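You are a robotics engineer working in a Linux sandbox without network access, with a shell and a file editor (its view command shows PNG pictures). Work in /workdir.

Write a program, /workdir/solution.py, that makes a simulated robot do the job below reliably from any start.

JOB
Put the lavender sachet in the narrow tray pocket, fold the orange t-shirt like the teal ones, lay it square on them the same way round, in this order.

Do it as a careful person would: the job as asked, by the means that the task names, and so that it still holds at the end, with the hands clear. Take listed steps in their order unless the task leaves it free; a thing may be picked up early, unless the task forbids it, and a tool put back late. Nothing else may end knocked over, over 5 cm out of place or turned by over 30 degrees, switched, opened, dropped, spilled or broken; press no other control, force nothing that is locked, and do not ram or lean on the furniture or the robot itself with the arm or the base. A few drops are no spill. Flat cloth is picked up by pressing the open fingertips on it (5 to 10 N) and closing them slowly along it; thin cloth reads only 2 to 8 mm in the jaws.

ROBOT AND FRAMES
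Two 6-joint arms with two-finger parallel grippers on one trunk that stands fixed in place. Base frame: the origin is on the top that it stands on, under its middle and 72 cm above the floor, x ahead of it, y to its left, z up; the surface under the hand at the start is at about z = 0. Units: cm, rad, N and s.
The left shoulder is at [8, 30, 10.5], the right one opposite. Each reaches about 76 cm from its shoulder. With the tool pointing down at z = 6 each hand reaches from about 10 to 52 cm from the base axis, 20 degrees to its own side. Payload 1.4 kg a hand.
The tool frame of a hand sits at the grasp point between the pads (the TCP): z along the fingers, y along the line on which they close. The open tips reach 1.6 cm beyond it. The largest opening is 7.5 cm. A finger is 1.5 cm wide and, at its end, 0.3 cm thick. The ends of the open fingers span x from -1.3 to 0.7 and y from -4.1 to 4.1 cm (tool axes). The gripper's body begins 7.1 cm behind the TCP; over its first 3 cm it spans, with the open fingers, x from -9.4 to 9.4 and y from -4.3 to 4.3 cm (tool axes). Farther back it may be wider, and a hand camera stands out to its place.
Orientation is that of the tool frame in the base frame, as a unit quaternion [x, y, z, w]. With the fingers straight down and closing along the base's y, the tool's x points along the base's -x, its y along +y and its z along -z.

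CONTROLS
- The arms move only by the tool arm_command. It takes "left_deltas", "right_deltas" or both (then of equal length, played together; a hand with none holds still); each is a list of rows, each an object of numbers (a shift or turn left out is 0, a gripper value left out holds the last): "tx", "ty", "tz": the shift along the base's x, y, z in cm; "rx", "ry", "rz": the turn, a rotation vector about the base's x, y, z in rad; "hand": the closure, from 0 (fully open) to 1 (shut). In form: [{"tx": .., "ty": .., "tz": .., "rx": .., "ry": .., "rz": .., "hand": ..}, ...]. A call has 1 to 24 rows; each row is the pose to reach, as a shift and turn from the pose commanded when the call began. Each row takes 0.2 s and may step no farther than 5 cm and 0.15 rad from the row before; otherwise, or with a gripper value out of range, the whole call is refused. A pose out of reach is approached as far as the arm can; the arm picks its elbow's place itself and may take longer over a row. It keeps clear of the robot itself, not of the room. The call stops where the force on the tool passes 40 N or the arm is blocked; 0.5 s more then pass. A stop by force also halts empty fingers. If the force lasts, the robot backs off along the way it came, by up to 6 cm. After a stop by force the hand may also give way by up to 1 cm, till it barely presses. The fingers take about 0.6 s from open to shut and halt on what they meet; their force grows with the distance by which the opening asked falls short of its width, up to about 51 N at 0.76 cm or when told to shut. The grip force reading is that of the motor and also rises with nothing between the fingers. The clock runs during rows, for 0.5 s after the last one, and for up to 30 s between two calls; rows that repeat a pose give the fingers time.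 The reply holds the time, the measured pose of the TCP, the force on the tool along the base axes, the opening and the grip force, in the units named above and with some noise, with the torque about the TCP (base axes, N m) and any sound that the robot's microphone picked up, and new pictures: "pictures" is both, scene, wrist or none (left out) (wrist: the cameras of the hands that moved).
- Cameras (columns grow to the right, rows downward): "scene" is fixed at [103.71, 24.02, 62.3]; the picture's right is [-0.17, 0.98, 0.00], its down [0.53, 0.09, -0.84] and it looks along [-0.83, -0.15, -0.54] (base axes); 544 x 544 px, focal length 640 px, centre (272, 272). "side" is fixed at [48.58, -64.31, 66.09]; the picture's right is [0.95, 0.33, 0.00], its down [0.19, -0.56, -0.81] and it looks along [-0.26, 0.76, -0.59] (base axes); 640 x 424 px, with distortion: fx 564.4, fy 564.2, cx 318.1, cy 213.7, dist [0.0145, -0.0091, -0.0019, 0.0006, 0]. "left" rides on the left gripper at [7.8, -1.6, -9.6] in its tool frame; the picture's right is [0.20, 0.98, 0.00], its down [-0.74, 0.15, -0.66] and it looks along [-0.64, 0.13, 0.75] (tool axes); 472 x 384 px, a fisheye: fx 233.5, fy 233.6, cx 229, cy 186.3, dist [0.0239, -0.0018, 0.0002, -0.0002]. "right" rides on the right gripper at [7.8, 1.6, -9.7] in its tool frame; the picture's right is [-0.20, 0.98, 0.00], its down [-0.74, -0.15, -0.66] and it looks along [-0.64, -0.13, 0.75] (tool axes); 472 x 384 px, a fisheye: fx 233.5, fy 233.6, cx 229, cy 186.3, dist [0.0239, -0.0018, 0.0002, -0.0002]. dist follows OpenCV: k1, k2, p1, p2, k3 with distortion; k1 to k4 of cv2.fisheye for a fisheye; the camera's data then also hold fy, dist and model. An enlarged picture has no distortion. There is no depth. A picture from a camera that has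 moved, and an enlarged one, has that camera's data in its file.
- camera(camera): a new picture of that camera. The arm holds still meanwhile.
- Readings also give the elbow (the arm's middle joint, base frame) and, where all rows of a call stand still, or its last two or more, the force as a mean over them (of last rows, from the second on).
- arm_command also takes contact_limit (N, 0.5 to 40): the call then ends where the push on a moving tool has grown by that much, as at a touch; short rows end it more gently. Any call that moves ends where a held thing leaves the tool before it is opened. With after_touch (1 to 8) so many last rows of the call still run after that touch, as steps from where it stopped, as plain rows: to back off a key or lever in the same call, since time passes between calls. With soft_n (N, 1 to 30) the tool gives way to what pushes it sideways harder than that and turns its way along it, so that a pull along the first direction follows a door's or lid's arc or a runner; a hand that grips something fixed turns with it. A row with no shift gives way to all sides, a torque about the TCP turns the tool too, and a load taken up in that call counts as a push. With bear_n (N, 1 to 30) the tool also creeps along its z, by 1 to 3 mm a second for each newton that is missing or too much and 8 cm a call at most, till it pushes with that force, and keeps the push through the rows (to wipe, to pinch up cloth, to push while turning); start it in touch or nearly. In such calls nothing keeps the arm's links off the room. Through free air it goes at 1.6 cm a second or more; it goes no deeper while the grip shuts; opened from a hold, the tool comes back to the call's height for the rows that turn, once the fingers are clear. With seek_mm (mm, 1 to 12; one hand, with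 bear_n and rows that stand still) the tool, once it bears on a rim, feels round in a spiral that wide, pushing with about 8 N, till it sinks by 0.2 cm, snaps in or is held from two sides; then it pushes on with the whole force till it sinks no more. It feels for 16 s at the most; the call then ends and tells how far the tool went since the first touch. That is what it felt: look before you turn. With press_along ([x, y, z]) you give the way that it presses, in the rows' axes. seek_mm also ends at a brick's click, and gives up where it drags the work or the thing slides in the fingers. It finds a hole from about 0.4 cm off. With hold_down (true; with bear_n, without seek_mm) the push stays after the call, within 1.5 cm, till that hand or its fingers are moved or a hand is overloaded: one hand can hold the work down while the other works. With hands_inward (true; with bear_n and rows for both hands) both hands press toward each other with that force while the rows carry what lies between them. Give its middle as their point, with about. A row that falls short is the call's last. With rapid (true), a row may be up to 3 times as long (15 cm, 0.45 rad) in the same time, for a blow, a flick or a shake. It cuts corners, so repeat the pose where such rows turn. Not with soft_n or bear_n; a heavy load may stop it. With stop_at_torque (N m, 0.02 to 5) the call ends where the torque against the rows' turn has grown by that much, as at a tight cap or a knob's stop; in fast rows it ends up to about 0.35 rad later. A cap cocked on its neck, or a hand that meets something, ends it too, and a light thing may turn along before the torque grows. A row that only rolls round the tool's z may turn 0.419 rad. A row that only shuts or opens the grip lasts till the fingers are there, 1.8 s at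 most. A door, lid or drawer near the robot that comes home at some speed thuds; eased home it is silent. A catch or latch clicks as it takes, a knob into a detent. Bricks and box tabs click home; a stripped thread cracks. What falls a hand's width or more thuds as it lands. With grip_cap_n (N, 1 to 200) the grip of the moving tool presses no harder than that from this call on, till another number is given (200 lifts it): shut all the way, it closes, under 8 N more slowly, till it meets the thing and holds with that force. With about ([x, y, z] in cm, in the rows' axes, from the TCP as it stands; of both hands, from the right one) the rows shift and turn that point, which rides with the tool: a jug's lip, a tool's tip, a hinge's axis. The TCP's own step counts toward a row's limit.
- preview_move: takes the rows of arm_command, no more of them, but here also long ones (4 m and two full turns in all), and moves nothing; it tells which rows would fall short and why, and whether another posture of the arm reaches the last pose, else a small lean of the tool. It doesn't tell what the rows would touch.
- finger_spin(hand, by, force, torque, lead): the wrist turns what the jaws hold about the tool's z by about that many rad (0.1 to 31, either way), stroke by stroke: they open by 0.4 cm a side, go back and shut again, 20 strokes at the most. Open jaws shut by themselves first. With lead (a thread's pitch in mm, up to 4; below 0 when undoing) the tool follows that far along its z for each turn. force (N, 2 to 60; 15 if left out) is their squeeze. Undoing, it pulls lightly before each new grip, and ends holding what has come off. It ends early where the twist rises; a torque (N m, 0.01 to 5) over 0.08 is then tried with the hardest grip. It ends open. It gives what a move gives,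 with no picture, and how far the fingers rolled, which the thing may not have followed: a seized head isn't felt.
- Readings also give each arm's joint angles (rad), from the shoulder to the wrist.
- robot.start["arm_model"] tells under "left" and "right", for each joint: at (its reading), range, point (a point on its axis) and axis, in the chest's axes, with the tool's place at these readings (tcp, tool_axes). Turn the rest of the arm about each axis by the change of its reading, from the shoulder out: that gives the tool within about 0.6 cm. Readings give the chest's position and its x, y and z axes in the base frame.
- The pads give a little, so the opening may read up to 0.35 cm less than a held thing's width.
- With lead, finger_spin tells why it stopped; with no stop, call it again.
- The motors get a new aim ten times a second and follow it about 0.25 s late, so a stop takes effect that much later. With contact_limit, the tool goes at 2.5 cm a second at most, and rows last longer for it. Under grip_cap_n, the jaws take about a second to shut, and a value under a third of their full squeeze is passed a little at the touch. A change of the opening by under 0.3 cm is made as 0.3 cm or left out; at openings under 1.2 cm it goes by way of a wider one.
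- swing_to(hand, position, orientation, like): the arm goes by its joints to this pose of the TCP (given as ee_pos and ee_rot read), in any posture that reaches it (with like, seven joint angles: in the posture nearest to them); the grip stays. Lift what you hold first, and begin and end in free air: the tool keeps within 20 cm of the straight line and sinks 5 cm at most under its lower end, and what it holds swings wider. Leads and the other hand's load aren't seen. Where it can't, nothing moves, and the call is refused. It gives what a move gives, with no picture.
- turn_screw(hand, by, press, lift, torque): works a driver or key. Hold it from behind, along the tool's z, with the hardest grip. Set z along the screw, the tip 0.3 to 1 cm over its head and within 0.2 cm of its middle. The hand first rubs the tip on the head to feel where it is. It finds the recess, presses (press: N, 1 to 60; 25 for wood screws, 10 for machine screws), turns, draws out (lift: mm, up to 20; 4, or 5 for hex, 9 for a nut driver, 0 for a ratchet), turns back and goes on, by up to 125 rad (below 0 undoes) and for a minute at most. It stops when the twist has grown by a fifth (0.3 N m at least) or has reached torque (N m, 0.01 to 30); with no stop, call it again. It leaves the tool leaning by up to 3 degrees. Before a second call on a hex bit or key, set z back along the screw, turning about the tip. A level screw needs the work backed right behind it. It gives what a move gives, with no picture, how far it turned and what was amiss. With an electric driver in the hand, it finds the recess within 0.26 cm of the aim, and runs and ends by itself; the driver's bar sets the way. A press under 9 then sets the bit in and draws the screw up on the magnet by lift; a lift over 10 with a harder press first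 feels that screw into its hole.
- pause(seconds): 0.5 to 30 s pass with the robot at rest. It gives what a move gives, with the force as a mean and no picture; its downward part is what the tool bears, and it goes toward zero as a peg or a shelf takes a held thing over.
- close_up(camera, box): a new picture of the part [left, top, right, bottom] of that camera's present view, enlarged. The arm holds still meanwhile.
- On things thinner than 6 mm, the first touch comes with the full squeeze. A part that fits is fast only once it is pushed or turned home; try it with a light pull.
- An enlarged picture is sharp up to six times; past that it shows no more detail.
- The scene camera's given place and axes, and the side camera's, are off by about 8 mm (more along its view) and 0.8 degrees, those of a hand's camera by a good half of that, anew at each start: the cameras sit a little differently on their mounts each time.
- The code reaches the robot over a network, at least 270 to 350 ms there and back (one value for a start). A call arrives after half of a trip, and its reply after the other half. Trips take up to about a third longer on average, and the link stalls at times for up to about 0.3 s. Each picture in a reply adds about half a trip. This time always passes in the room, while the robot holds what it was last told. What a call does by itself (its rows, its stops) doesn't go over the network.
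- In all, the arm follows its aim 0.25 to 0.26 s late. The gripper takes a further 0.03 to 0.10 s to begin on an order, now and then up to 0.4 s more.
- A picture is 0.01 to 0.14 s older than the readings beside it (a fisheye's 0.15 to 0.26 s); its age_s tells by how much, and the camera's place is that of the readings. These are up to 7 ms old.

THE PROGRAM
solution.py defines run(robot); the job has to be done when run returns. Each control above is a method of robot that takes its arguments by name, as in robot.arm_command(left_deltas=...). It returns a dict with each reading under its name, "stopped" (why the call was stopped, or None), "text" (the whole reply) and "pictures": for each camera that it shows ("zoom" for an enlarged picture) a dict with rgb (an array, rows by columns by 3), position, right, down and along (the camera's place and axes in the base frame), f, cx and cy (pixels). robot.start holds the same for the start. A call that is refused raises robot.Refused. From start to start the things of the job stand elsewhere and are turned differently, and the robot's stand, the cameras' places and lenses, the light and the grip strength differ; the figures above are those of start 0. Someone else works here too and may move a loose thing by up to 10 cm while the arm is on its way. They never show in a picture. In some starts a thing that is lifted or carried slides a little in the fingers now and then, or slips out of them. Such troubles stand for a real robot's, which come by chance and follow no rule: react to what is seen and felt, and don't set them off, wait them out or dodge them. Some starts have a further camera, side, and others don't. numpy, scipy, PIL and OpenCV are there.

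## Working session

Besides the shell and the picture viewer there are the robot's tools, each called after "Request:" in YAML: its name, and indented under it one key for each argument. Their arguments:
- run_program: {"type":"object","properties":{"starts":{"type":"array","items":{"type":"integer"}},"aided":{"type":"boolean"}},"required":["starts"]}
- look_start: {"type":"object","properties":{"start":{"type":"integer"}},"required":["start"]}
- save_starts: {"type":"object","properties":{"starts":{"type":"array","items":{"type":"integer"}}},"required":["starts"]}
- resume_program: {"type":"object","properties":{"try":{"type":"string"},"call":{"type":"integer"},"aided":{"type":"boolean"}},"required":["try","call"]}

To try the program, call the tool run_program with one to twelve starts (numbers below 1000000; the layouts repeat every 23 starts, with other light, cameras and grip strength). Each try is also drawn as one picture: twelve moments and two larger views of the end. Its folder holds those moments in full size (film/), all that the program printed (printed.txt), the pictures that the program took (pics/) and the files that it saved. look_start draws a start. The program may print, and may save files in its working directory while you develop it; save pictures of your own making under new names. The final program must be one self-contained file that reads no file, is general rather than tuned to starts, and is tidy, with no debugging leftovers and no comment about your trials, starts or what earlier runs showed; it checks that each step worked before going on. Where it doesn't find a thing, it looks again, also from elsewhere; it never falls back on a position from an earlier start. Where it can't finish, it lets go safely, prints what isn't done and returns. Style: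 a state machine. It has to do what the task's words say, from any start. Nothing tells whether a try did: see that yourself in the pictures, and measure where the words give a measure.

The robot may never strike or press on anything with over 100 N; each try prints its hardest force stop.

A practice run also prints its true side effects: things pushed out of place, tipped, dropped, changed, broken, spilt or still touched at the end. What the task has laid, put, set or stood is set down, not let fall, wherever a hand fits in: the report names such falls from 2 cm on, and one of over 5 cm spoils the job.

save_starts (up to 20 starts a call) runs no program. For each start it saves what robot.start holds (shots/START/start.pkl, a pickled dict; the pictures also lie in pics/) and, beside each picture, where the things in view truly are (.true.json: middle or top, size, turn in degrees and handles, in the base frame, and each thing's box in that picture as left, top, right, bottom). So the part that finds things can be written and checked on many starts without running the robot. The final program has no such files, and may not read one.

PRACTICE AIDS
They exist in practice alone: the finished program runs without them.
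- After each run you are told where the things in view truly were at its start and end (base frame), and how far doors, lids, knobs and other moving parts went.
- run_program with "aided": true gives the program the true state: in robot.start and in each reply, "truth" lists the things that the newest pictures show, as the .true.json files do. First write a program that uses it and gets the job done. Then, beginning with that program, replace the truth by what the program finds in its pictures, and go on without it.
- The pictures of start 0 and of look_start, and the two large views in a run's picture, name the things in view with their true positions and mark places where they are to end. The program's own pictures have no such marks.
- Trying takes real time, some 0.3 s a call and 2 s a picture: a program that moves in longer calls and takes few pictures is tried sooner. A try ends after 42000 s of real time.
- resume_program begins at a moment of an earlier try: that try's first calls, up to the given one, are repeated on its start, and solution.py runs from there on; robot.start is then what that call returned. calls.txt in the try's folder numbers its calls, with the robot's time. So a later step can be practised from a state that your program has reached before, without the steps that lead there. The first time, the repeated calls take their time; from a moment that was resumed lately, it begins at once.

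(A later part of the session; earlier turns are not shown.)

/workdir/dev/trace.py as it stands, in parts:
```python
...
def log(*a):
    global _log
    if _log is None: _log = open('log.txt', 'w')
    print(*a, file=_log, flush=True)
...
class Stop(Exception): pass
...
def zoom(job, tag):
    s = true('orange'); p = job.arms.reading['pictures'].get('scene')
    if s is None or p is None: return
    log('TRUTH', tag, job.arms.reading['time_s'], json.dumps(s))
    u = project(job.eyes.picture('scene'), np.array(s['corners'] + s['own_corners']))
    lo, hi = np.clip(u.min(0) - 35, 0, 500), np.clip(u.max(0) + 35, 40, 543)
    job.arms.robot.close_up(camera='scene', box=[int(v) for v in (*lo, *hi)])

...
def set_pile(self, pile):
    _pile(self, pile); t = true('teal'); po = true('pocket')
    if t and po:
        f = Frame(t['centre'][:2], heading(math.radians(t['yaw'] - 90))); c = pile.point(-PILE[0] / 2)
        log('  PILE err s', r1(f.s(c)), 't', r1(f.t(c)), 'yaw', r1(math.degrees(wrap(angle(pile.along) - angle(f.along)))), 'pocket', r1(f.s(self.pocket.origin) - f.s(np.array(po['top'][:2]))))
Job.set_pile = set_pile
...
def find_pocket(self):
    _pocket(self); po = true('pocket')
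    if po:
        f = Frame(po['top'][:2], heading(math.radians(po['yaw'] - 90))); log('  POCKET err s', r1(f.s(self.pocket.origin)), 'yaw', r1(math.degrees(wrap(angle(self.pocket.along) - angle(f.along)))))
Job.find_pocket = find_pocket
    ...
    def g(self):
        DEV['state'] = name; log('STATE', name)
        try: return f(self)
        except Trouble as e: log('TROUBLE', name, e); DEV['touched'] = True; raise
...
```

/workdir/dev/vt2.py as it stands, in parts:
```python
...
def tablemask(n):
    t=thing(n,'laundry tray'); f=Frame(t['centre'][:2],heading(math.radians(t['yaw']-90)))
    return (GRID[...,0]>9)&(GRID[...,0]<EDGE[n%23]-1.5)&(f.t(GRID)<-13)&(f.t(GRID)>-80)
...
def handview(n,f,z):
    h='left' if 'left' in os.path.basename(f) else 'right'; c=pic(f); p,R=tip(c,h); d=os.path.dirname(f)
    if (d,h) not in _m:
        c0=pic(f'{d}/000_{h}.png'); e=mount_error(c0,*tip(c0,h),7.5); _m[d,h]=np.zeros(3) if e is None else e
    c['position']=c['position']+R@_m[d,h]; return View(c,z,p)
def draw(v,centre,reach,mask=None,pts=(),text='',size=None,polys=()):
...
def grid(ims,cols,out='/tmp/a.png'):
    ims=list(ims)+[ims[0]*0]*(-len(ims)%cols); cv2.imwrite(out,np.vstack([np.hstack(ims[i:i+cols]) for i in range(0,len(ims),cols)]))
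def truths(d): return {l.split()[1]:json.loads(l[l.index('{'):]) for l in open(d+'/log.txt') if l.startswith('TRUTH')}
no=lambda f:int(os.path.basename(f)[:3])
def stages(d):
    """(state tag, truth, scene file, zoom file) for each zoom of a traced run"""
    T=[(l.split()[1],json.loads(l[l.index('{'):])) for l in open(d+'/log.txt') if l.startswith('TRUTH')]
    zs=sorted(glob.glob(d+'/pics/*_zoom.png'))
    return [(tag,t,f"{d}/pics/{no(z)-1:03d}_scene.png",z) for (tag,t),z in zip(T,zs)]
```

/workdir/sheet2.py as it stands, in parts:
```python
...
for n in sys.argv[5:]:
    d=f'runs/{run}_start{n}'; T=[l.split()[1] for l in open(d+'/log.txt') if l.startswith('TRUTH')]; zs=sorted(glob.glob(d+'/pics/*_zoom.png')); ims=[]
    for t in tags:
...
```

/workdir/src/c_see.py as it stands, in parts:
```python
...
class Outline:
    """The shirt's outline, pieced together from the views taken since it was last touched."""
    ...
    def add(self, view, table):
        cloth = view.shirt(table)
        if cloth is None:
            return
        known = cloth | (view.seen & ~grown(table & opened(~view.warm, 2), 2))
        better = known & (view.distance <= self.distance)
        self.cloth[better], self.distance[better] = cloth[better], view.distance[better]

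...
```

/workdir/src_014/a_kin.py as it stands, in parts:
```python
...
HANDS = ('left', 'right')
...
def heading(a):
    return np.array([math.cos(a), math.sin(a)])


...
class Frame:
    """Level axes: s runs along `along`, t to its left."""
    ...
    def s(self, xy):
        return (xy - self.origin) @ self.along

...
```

View /tmp/a.png

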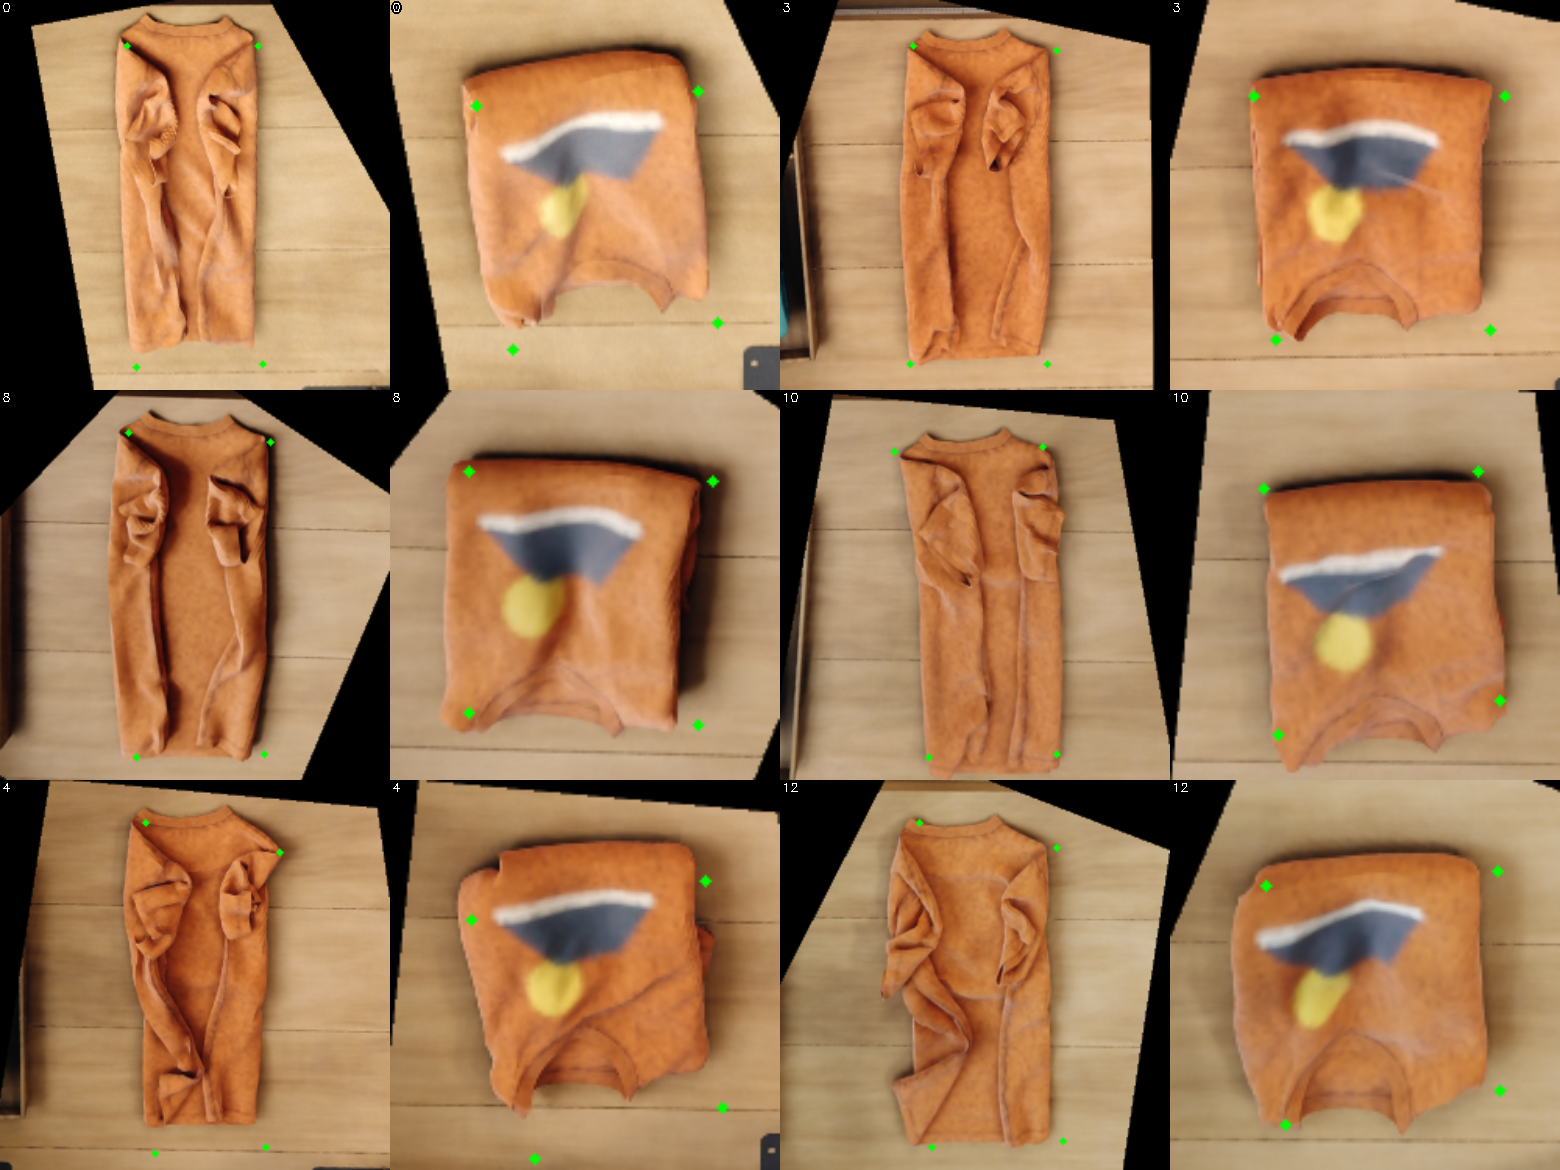

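```bash
cd /workdir && cat > /tmp/p.py <<'E'
exec(open('/workdir/dev/vt2.py').read())
for run,n in [('014',3),('014',10)]+[('015',k) for k in (0,3,8,10,4,12,1,2,5,15)]:
    d=f'runs/{run}_start{n}'; L=open(d+'/log.txt').read().split('\n'); i=max(k for k,l in enumerate(L) if l.startswith('STATE check_flat'))
    m=[l for l in L[i:] if 'MEASURE' in l][0]; g=re.search(r'hem (\[.*?\]) dir ([-\d.]+) len ([\d.]+) width ([\d.]+)',m); f=Frame(eval(g[1]),heading(math.radians(float(g[2]))))
    out=[]
    for l in L[i:]:
        if l.startswith('STATE fold_in_half'): break
        if l.startswith('TRUTH'):
            t=json.loads(l[l.index('{'):]); oc=np.array(t['own_corners'])[:,:2]
            out.append(f"[n{f.t(np.array(t['neck'][:2])):.1f}"+(f" hem {f.t(oc[1]):.1f} {f.t(oc[0]):.1f}]" if not out else "]"))
        if 'GRIP' in l:
            g2=re.search(r'GRIP (\w+) (\[.*?\]) moved (\[.*?\])',l); p=np.array(eval(g2[2])); out.append(f"{g2[1][0]}{f.s(p):.0f}:{f.t(p):.1f}({eval(g2[3])[1]:+.1f})")
    C=np.array(t['corners'])[:,:2]; print(run,n,'w',g[4],*out,'=> far',f.t(C[f.s(C)>20]).round(1),'near',f.t(C[f.s(C)<20]).round(1))
E
python /tmp/p.py; grep -h 'POCKET\|PILE' runs/015_start*/log.txt | awk '{$1=$1};1' | tr '\n' ';' | sed 's/PILE err//g;s/POCKET err/P/g' | cut -c1-1500
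```

```text
014 3 w 28.8 [n0.1 hem 14.6 -15.7] l4:14.7(-0.8) [n0.4] l30:18.4(-0.1) [n0.4] r4:-14.5(+0.7) [n-0.2] r30:-19.4(-0.1) [n-0.5] => far [-8.9  7.2] near [  9.2 -10.9]
014 10 w 29.0 [n1.0 hem 14.2 -14.6] l3:15.0(-0.8) [n1.4] l30:18.9(-0.2) [n1.4] r4:-14.8(+0.7) [n0.8] r30:-18.1(+0.5) [n0.7] r3:-11.8(+0.7) [n0.7] => far [-9.1  7.8] near [  7.  -11.5]
015 0 w 29.3 [n-0.7 hem 14.5 -15.1] l7:16.3(+0.6) [n-0.2] l30:16.5(+0.3) [n-0.1] r7:-16.3(-1.2) [n-0.9] r30:-17.6(-0.6) [n-0.7] => far [-8.7  8.2] near [ 6.8 -9.3]
015 3 w 27.6 [n1.7 hem 14.0 -15.4] l7:14.5(-0.5) [n1.8] l30:17.5(+0.0) [n1.8] r7:-14.6(+0.2) [n1.4] r30:-18.1(-0.0) [n1.5] => far [-9.2  9.1] near [ 7.9 -9.5]
015 8 w 27.9 [n1.4 hem 14.0 -14.7] l7:15.2(-0.4) [n1.7] l30:16.5(-0.5) [n1.6] r7:-15.4(+1.0) [n1.1] r30:-17.2(+1.1) [n1.2] => far [-9.   9.1] near [ 7.7 -8.6]
015 10 w 27.6 [n0.4 hem 15.2 -14.1] l10:16.1(-0.2) [n1.1] l30:17.0(+0.0) [n0.9] r10:-14.2(+0.7) [n0.6] r30:-16.3(+1.2) [n1.4] => far [-9.1  9.8] near [ 7.3 -9.2]
015 4 w 26.8 [n1.3 hem 14.4 -14.1] l10:16.3(+0.2) [n1.9] l30:17.4(+0.2) [n2.0] r10:-15.1(-0.6) [n1.6] r30:-16.4(-0.4) [n1.4] => far [-10.1   6.9] near [-8.5  5.6]
015 12 w 28.3 [n2.4 hem 14.9 -14.4] l14:16.8(+0.6) [n3.5] l30:16.0(+0.2) [n3.4] r14:-14.6(+0.8) [n3.0] r30:-15.5(+1.1) [n2.9] => far [-9.1  8.4] near [ 6.9 -9.9]
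015 1 w 28.5 [n6.5 hem 14.4 -14.5] l10:16.8(-0.3) [n7.2] l30:17.3(-1.8) [n7.3] l30:11.1(-2.9) l30:10.6(-0.5) [n7.0] r10:-15.4(+0.2) [n6.5] r30:-14.9(-0.3) [n6.4] r30:-12.4(+0.0) [n6.3] => far [-11.3   9.6] near [-7.5  6.3]
015 2 w 29.1 [n0.5 hem 16.0 -12.5] l14:16.2(-0.7) [n0.8] l30:15.3(-0.4) [n0.7] r14:-15.0(+0.8) [n0.2] r4:-10.4(+1.0) [n0.2] r30:-16.2(+1.8) [n-0.0] r30:-10.5(+3.2) [n-0.3] => far [-5.7  7.4] near [-7.1  7.9]
015 5 w 27.4 [n0.6 hem 14.0 -14.5] l14:15.6(-0.1) [n1.3] l30:16.1(+0.2) [n1.2] r14:-15.6(-1.0) [n0.2] r3:-9.5(+1.4) [n0.2] r30:-15.8(-0.8) [n0.2] => far [-8.8  5.7] near [ 7.3 -8.1]
015 15 w 27.1 [n-1.0 hem 14.1 -13.0] l14:14.0(-0.6) [n-0.3] l30:13.7(-2.4) [n0.1] r14:-16.8(-0.8) [n-0.4] l4:10.9(-0.1) [n-0.4] r30:-15.2(-1.1) [n-0.4] => far [-6.   9.4] near [ 8.  -9.4]
 s 2.3 t 0.1 yaw 1.0 pocket 2.3; s -0.2 t 0.6 yaw -2.1 pocket -0.3; s -0.5 t 0.4 yaw -1.8 pocket -0.5;P s 0.2 yaw -7.5; s -0.2 t -0.8 yaw 1.6 pocket -0.2; s -0.3 t -0.4 yaw 2.3 pocket -0.3;P s -0.6 yaw 0.0; s -1.0 t 0.2 yaw -1.0 pocket -1.0; s -0.8 t 0.2 yaw -0.8 pocket -0.8;P s 0.2 yaw -2.1; s -0.7 t 2.0 yaw -0.3 pocket -0.7; s -0.1 t 0.4 yaw -1.6 pocket -0.1;P s 0.3 yaw -6.1; s 0.8 t -0.9 yaw 0.7 pocket 0.8; s -0.6 t -0.1 yaw 2.3 pocket -0.6; s -0.6 t -0.1 yaw 2.2 pocket -0.6;P s 0.1 yaw 0.5; s -1.7 t -0.5 yaw 0.4 pocket -1.7; s 0.9 t -0.3 yaw 1.0 pocket 0.9; s 0.9 t -0.4 yaw 0.9 pocket 0.9;P s 0.4 yaw 0.2; s 1.0 t 2.0 yaw -0.1 pocket 1.1; s 0.1 t -0.2 yaw 0.1 pocket 0.2; s 0.2 t -0.3 yaw 0.2 pocket 0.3;P s 0.5 yaw -3.8; s -0.5 t 1.3 yaw -0.3 pocket -0.5; s 0.2 t 0.8 yaw -0.5 pocket 0.2;P s 0.5 yaw -2.4; s -1.6 t -0.2 yaw 1.9 pocket -1.6; s 0.4 t 0.3 yaw 2.7 pocket 0.4;P s 0.1 yaw 1.5; s 0.9 t -0.1 yaw 0.5 pocket 1.0; s -0.8 t 0.1 yaw -0.0 pocket -0.7; s -0.9 t 0.1 yaw -0.2 pocket -0.8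;P s -0.1 yaw -2.6; s 0.4 t 0.0 yaw 0.0 pocket 0.5; s -0.5 t 0.4 yaw 1.6 pocket -0.4;P s 0.2 yaw 1.4; s -0.4 t 2.3 yaw -0.4 pocket -0.4; s 0.2 t -0.2 yaw -0.5 pocket 0.2; s 0.4 t -0.6 yaw -0.2 pocket 0.3;P s -0.2 yaw -3.7;
```

```bash
cd /workdir && cat > /tmp/q.py <<'E'
exec(open('/workdir/dev/vt2.py').read())
ims=[]
for n in (0,3,8,10,2,5):
    d=f'runs/015_start{n}'; S=stages(d); strip=[s for s in S if s[0]=='fold_sides'][-1]; k=no(strip[3])+1
    nk=np.array(strip[1]['neck'][:2])
    for h in HANDS:
        v=handview(n,f'{d}/pics/{k:03d}_{h}.png',0.2); o=Outline(); o.add(v,tablemask(n))
        ims.append(draw(v,nk-[4,0],15,o.cloth,[(nk,(0,255,0))]+[(p,(0,255,0)) for p in strip[1]['corners']],text=f'{n} {h}',size=330))
grid(ims,4)
E
python /tmp/q.py
```

```text
(no output)
```

View /tmp/a.png

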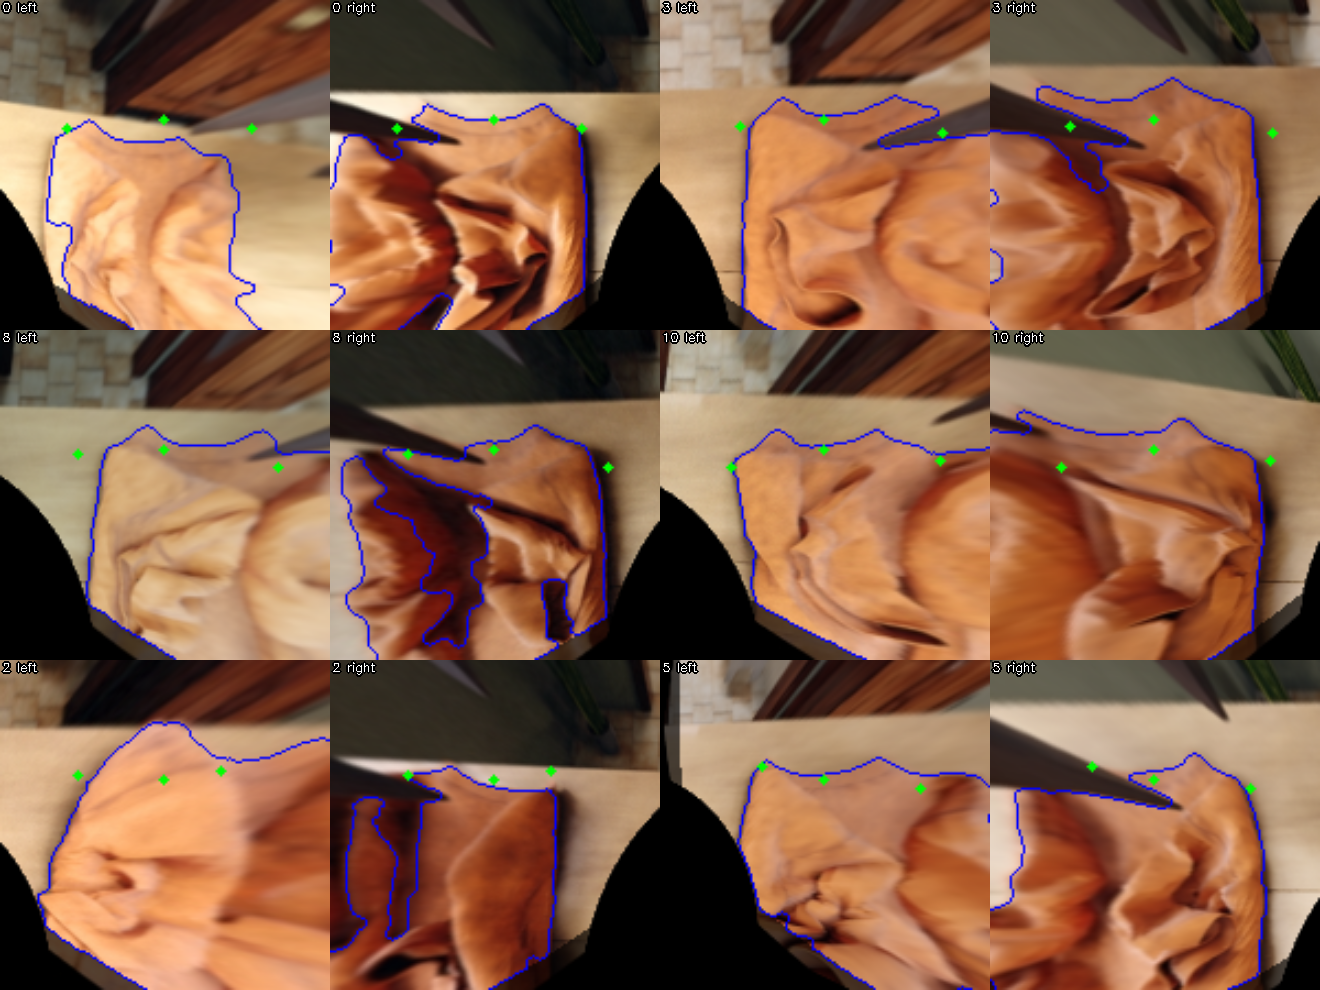

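```bash
cd /workdir; ls; wc -l src/*.py dev/*.py; cat src/a_kin.py src/b_arms.py
```

```text
build.sh
dev
mont.py
pics
runs
sheet.py
sheet2.py
shots
solution.py
src
src_014
start0
t_top.py
   249 src/a_kin.py
   104 src/b_arms.py
   277 src/c_see.py
   466 src/d_job.py
    80 dev/arms.py
    18 dev/cam.py
    20 dev/camerr.py
   123 dev/e008.py
    41 dev/e009.py
   164 dev/e010.py
   152 dev/e012.py
    30 dev/feas.py
    19 dev/fitcol.py
    45 dev/fitcol2.py
   135 dev/kin.py
   148 dev/lib0.py
   129 dev/lib1.py
    24 dev/mock0.py
    39 dev/mock1.py
    81 dev/mock2.py
    46 dev/probe2.py
    85 dev/see.py
    17 dev/topview.py
   115 dev/trace.py
     7 dev/v014.py
    20 dev/v015.py
    29 dev/vt.py
    44 dev/vt2.py
  2707 total
"""Puts the sachet in the tray's pocket, then spreads, folds and stacks the t-shirt.

Lengths are in cm, angles in rad, and the position of a hand is that of its fingertips.
"""
import math
from collections import Counter, namedtuple

import cv2
import numpy as np
from scipy import ndimage
from scipy.spatial.transform import Rotation


class Trouble(Exception):
    """A step did not go as planned."""


class Slipped(Trouble):
    """What a hand held has left its fingers."""


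# ---------------------------------------------------------------- geometry

HANDS = ('left', 'right')
SIDE = {'left': 1.0, 'right': -1.0}
OTHER = {'left': 'right', 'right': 'left'}
DOWN = np.diag([-1.0, 1.0, -1.0])
UP = np.array([0.0, 0.0, 1.0])


def wrap(a):
    return (a + math.pi) % (2 * math.pi) - math.pi


def norm(v):
    return np.linalg.norm(v, axis=-1)


def unit(v):
    return np.asarray(v, float) / (norm(v) + 1e-9)


def angle(v):
    return math.atan2(v[1], v[0])


def heading(a):
    return np.array([math.cos(a), math.sin(a)])


def left_of(v):
    return np.array([-v[1], v[0]])


def at(xy, z):
    return np.array([xy[0], xy[1], z], float)


def turn(vector):
    return Rotation.from_rotvec(vector).as_matrix()


def turn_between(start, end):
    return Rotation.from_matrix(end @ start.T).as_rotvec()


def lean(R, toward, by):
    """R with the fingers swung toward a level direction."""
    return turn([by * toward[1], -by * toward[0], 0.0]) @ R


def tool(yaw):
    """Fingers straight down, the camera looking along `yaw` and the jaws closing across it."""
    return turn([0, 0, yaw]) @ DOWN


class Frame:
    """Level axes: s runs along `along`, t to its left."""

    def __init__(self, origin, along):
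        self.origin, self.along = np.asarray(origin, float), unit(along)
        self.across = left_of(self.along)

    def point(self, s, t=0.0):
        return self.origin + s * self.along + t * self.across

    def s(self, xy):
        return (xy - self.origin) @ self.along

    def t(self, xy):
        return (xy - self.origin) @ self.across

    def covers(self, xy, size, margin=0.0):
        return (abs(self.s(xy)) < size[0] / 2 + margin) & (abs(self.t(xy)) < size[1] / 2 + margin)


# ---------------------------------------------------------------- reach and clearance

BASE = {'left': np.array([6.0, 30.0]), 'right': np.array([6.0, -30.0])}
UPPER, FORE, BEND, WRIST, TOOL_Z, TOOL_X, TIP = 26.4, 25.22, 0.2402, 7.4, 18.23, 4.41, 1.6
Q_LOW = np.array([-2.4, -1.45, 0.3, -1.49, -1.45, -2.0])
Q_HIGH = np.array([2.4, 2.0, 2.8, 1.49, 1.45, 2.0])

# Spheres that cover the left arm: link, place in the link's axes, radius. The last two are its camera.
SPHERES = np.array([
    (0, 0, 0, -8.5, 4.6), (0, 2.5, 0, 0.6, 4.7), (0, 7.9, 0, -4.1, 1.9),
    (1, 0, 0, 3.1, 5.1), (1, 0.6, 0, 8.7, 3.7), (1, 0, 0, 15, 3.6), (1, 0, 0, 20, 3.4), (1, 0, 0, 26.4, 4.3),
    (2, -4, 0, 5, 3.3), (2, -3, 0, 10, 3.3), (2, -2, 0, 15, 2.8), (2, -1, 0, 20, 2.6),
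    (2, 0, 3, 25.2, 3), (2, 0, -3, 25.2, 3),
    (3, -4, 0, 2.5, 2.8), (3, -4.7, 0, 7.4, 2.8), (3, -8.5, 0, 7.6, 3), (4, 0, 0, 0.5, 3), (4, 0, 0, 4.2, 2.8),
    (5, 0, 2.6, -1.4, 0.7), (5, 0, -2.6, -1.4, 0.7), (5, -2.4, 3, -4.6, 1.4), (5, -2.4, -3, -4.6, 1.4),
    (5, -7.6, 2.9, -9.8, 2.1), (5, -7.6, -2.9, -9.8, 2.1), (5, -1.2, 3.3, -9.4, 2), (5, -1.2, -3.3, -9.4, 2),
    (5, 3.7, -1.1, -14.3, 1.3), (5, 7.7, -1.7, -12, 1.8)])
LINK, RADIUS = SPHERES[:, 0].astype(int), SPHERES[:, 4]
WHOLE_ARM, SHOULDER, GRIPPER, GRIPPER_BODY = slice(None), slice(0, 6), slice(-10, None), slice(-6, None)


def small_turns():
    """Rotations of growing size, finely spaced at first."""
    fine, coarse = (np.mgrid[-n:n + 1, -n:n + 1, -n:n + 1].reshape(3, -1).T * step for n, step in ((7, 0.035), (14, 0.11)))
    vectors = np.vstack([fine, coarse[norm(coarse) > 0.25]])
    return turn(vectors[np.argsort(norm(vectors), kind='stable')[:12000]])


NUDGES = small_turns()


def azimuth(hand, p):
    return angle(np.asarray(p[:2]) - BASE[hand])


def joints(hand, p, R):
    """Joint angles for fingertip poses of any leading shape; zero where the wrist is over the base."""
    wrist = p - TOOL_Z * R[..., 2] - TOOL_X * R[..., 0]
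    offset, z = wrist[..., :2] - BASE[hand], R[..., 2]
    yaw, radius = np.arctan2(offset[..., 1], offset[..., 0]), norm(offset)
    c, s = np.cos(yaw), np.sin(yaw)
    side = np.arcsin(np.clip(c * z[..., 1] - s * z[..., 0], -1, 1))
    pitch = (np.arctan2(c * z[..., 0] + s * z[..., 1], z[..., 2]) + 1) % (2 * math.pi) - 1
    r, h = radius - WRIST * np.sin(pitch) - 2.0, wrist[..., 2] - WRIST * np.cos(pitch) - 10.5
    elbow = np.arccos(np.clip((r * r + h * h - UPPER ** 2 - FORE ** 2) / (2 * UPPER * FORE), -1, 1))
    shoulder = np.arctan2(r, h) - np.arctan2(FORE * np.sin(elbow), UPPER + FORE * np.cos(elbow))
    unrolled = np.stack([np.cos(pitch) * c, np.cos(pitch) * s, -np.sin(pitch)], -1)
    roll = np.arctan2(-(unrolled * R[..., 1]).sum(-1), (unrolled * R[..., 0]).sum(-1))
    return np.stack([yaw, shoulder, elbow, pitch - shoulder - elbow - BEND, side, roll], -1) * (radius > 3.0)[..., None]


def spheres(hand, p, R):
    """Centres of the spheres that cover an arm."""
    q = joints(hand, p, R)
    c, s, o = np.cos(q[..., 0]), np.sin(q[..., 0]), np.zeros_like(q[..., 0])
    out, left, up = np.stack([c, s, o], -1), np.stack([-s, c, o], -1), np.stack([o, o, o + 1], -1)

    def pitched(a):
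        cos, sin = np.cos(a)[..., None], np.sin(a)[..., None]
        return np.stack([cos * out - sin * up, left, sin * out + cos * up], -1)

    axes = [pitched(a) for a in (o, q[..., 1], q[..., 1:3].sum(-1), q[..., 1:4].sum(-1) + BEND)]
    axes += [np.stack([axes[3][..., 0], np.cross(R[..., 2], axes[3][..., 0]), R[..., 2]], -1), R + 0 * axes[0]]
    origins = [at(BASE[hand], 10.5) + 0 * out]
    for step in (2 * out, UPPER * axes[1][..., 2], FORE * axes[2][..., 2], WRIST * axes[3][..., 2]):
        origins.append(origins[-1] + step)
    origins.append(p + 0 * out)
    local = SPHERES[:, 1:4].copy()
    local[-2:, 1] *= SIDE[hand]
    return np.stack(origins, -2)[..., LINK, :] + (np.stack(axes, -3)[..., LINK, :, :] @ local[..., None])[..., 0]


def gap(a, b, part_a=WHOLE_ARM, part_b=WHOLE_ARM):
    """Least distance between two sets of spheres."""
    a, b = a[..., part_a, :], b[..., part_b, :]
    squared = (a * a).sum(-1)[..., :, None] + (b * b).sum(-1)[..., None, :] - 2 * a @ np.swapaxes(b, -1, -2)
    return (np.sqrt(np.maximum(squared, 0)) - RADIUS[part_a, None] - RADIUS[part_b]).min((-1, -2))


def attitudes(inward, tilt=0.0, dip=0.0, turned=(-1, 1), firm=1.0):
    """Orientations that close about along `inward`, each with a cost.

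    The hand leans across its jaws by about `tilt`, and along them by about `dip`, which lowers the outer finger.
    `turned` lists the sides (+1: left of `inward`) to which its camera may look.
    """
    swerves = [0, -0.12, 0.12, -0.25, 0.25, -0.45, 0.45, -0.7, 0.7, -1.0, 1.0]
    dips = dip + np.arange(-1.0, 0.7, 0.2) if dip else [0.0]
    swerve, side, t, d = (v.ravel() for v in np.meshgrid(swerves, turned, np.arange(-0.8, 0.81, 0.1), dips))
    yaw = angle(inward) + swerve + side * math.pi / 2
    R = Rotation.from_euler('ZXY', np.c_[yaw, -side * d, -t]).as_matrix() @ DOWN
    cost = firm * abs(swerve) + 0.8 * abs(t - tilt) + 1.5 * np.maximum(-t, 0) * (dip == 0) + 1.5 * abs(d - dip)
    return R, cost


class Space:
    """Tells which hand poses are within reach and clear of the robot, the table and what stands on it."""

    def __init__(self):
        self.blocks = []

    def height(self, xy):
        z = np.zeros(xy.shape[:-1])
        for frame, size in self.blocks:
            z = np.maximum(z, size[2] * frame.covers(xy, size, 1.5))
        return z

    def allows(self, hand, p, R, margin=0.0, other=None):
        q = joints(hand, p, R)
        ok = ((q > Q_LOW + margin) & (q < Q_HIGH - margin)).all(-1)
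        if ok.any():
            c = spheres(hand, np.broadcast_to(p, R.shape[:-1])[ok], R[ok])
            body, pole = c[:, GRIPPER_BODY], np.where(c[..., 2] - RADIUS < 10, 6.0, 3.5)
            clear = gap(c, c, GRIPPER, SHOULDER) > 1.3 + 15 * margin
            clear &= (norm(c[..., :2]) - RADIUS > pole).all(-1)
            clear &= (body[..., 2] - RADIUS[GRIPPER_BODY] > self.height(body[..., :2]) + 0.3).all(-1)
            if other is not None:
                clear &= gap(c, other[ok] if other.ndim == 3 else other) > 1.2 + 15 * margin
            ok[ok] = clear
        return ok

    def fit(self, hand, p, R, margin=0.0, other=None):
        """An allowed orientation near R: leant outward if that helps, else turned any way."""
        leant = turn(np.arange(0, 2.2, 0.025)[:, None] * at(-left_of(heading(azimuth(hand, p))), 0)) @ R
        q = joints(hand, p, leant)
        R = leant[((q > Q_LOW + margin) & (q < Q_HIGH - margin))[:, 1:4].all(-1).argmax()]
        for nudges in np.split(NUDGES, [1, 100, 500, 1500, 3500, 7000]):
            ok = self.allows(hand, p, nudges @ R, margin, other)
            if ok.any():
                return nudges[ok.argmax()] @ R
        raise Trouble(f'the {hand} hand cannot reach {np.round(p, 1)}')

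    def choose(self, wishes, other=None):
        """The cheapest orientations that suit one or both hands. wishes: hand -> (positions, orientations, costs)."""
        options = {}
        for hand, (positions, R, cost) in wishes.items():
            cost = cost + 0.05 * abs(joints(hand, positions[0], R)[:, 5])
            for p in positions:
                ok = self.allows(hand, p, R, 0.03, other)
                R, cost = R[ok], cost[ok]
                if not len(R):
                    raise Trouble(f'the {hand} hand cannot work at {np.round(p, 1)}')
            order = np.argsort(cost)
            order = np.r_[order[:50], order[50::1 + len(order) // 60]]
            options[hand] = R[order], cost[order], spheres(hand, positions[0], R[order])
        if len(options) == 1:
            return {hand: R[0] for hand, (R, _, _) in options.items()}
        (R_left, cost_left, left), (R_right, cost_right, right) = options['left'], options['right']
        room = gap(left[:, None], right[None])
        total = np.where(room > 1.8, cost_left[:, None] + cost_right + 0.15 * np.maximum(3.5 - room, 0), np.inf)
        i, j = np.unravel_index(total.argmin(), total.shape)
        if np.isinf(total[i, j]):
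            raise Trouble("the hands are in each other's way")
        return {'left': R_left[i], 'right': R_right[j]}


# ---------------------------------------------------------------- motion

# One hand's goal in a step: what is None stays as it is, and the step takes at least `rows` rows.
To = namedtuple('To', 'p R jaws rows', defaults=(None, None, None, 1))
WIDE_OPEN = 7.5


class Arms:
    """Moves the fingertips along straight lines, turning the hands where they must to stay clear."""

    def __init__(self, robot):
        self.robot, self.reading, self.space = robot, dict(robot.start), Space()
        self.aim = {hand: self.pose(hand) for hand in HANDS}
        self.jaws = {hand: self.width(hand) for hand in HANDS}

    def pose(self, hand):
        R = Rotation.from_quat(self.reading[hand + '_ee_rot']).as_matrix()
        return np.array(self.reading[hand + '_ee_pos'], float) + TIP * R[:, 2], R

    def width(self, hand):
        return self.reading[hand + '_grip_width']

    def choose(self, wishes):
        resting = [spheres(hand, *self.aim[hand]) for hand in HANDS if hand not in wishes]
        return self.space.choose(wishes, *resting)

    def move(self, *steps, stride=4.7, look=None, **options):
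        """Plays steps, each a dict of hand -> To; with `look`, it comes to rest and takes those pictures."""
        rows = self.plan(steps, stride)
        if look:
            rows = {hand: poses + poses[-1:] * 2 for hand, poses in rows.items()}
        count = max(map(len, rows.values()))
        for i in range(0, count, 24):
            if look and i + 24 >= count:
                options['pictures'] = look
            self.send({hand: poses[i:i + 24] for hand, poses in rows.items()}, options)

    def plan(self, steps, stride):
        hands = [hand for hand in HANDS if any(hand in step for step in steps)]
        rows = {hand: [(*self.aim[hand], self.jaws[hand])] for hand in hands}
        for step in steps:
            start = {hand: To(*rows[hand][-1]) for hand in hands}
            goal = {hand: To(*(a if b is None else b for a, b in zip(start[hand], step.get(hand, To())))) for hand in hands}
            ends = {hand: (np.array([goal[hand].p], float), np.array([goal[hand].R])) for hand in hands}
            self.make_feasible(ends, 0.02)
            shift = {hand: ends[hand][0][0] - start[hand].p for hand in hands}
            spin = {hand: turn_between(start[hand].R, ends[hand][1][0]) for hand in hands}
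            n = math.ceil(max(max(goal[hand].rows, norm(shift[hand]) / stride, norm(spin[hand]) / 0.14) for hand in hands))
            f = np.arange(1, n + 1)[:, None] / n
            line = {hand: (start[hand].p + f * shift[hand], turn(f * spin[hand]) @ start[hand].R) for hand in hands}
            self.make_feasible(line, 0.0)
            for hand in hands:
                rows[hand] += zip(*line[hand], start[hand].jaws + f[:, 0] * (goal[hand].jaws - start[hand].jaws))
        return self.subdivided(rows)

    def make_feasible(self, poses, margin):
        """Turns the hands in rows of poses as far as needed; the arm that reaches less far gives way."""
        order = sorted(poses, key=lambda hand: -norm(poses[hand][0][-1, :2] - BASE[hand]))
        second = OTHER[order[0]]
        other = spheres(second, *poses.get(second, self.aim[second]))
        if second in poses:
            other[:, SHOULDER.stop - 1:, 2] = 1000.0
        for hand in order:
            ps, Rs = poses[hand]
            for i in np.nonzero(~self.space.allows(hand, ps, Rs, margin, other))[0]:
                Rs[i] = self.space.fit(hand, ps[i], Rs[i], margin, other[i] if other.ndim == 3 else other)
            other = spheres(hand, ps, Rs)

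    @staticmethod
    def subdivided(rows):
        """Splits rows that turn farther than the robot accepts."""
        out = {hand: [] for hand in rows}
        for i in range(1, max(map(len, rows.values()))):
            spin = {hand: turn_between(poses[i - 1][1], poses[i][1]) for hand, poses in rows.items()}
            n = max(1, *(math.ceil(norm(v) / 0.148) for v in spin.values()))
            for hand, poses in rows.items():
                (p0, R0, jaws0), (p1, _, jaws1) = poses[i - 1:i + 1]
                for f in np.arange(1, n + 1) / n:
                    out[hand].append((p0 + f * (p1 - p0), turn(f * spin[hand]) @ R0, jaws0 + f * (jaws1 - jaws0)))
        return out

    def send(self, rows, options):
        deltas = {}
        for hand, poses in rows.items():
            p0, R0 = self.aim[hand]
            values = [(*(p - p0 - TIP * (R - R0)[:, 2]), *turn_between(R0, R), np.clip(1 - jaws / WIDE_OPEN, 0, 1))
                      for p, R, jaws in poses]
            deltas[hand + '_deltas'] = [dict(zip(('tx', 'ty', 'tz', 'rx', 'ry', 'rz', 'hand'), map(float, v))) for v in values]
        try:
            reply = self.robot.arm_command(**deltas, **options)
            fault = reply['stopped'] or ('a hand fell short' if 'out of reach' in reply['text'] else None)
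        except self.robot.Refused as refusal:
            reply, fault = self.robot.pause(seconds=0.5), str(refusal)
        self.reading.update(reply)
        for hand, poses in rows.items():
            if fault:
                self.aim[hand] = self.pose(hand)
                self.jaws[hand] = self.width(hand) if self.width(hand) > 1.2 and self.jaws[hand] > 0 else 0.0
            else:
                self.aim[hand], self.jaws[hand] = poses[-1][:2], poses[-1][2]
        if fault:
            raise (Slipped if 'left the tool' in fault else Trouble)(fault)
```

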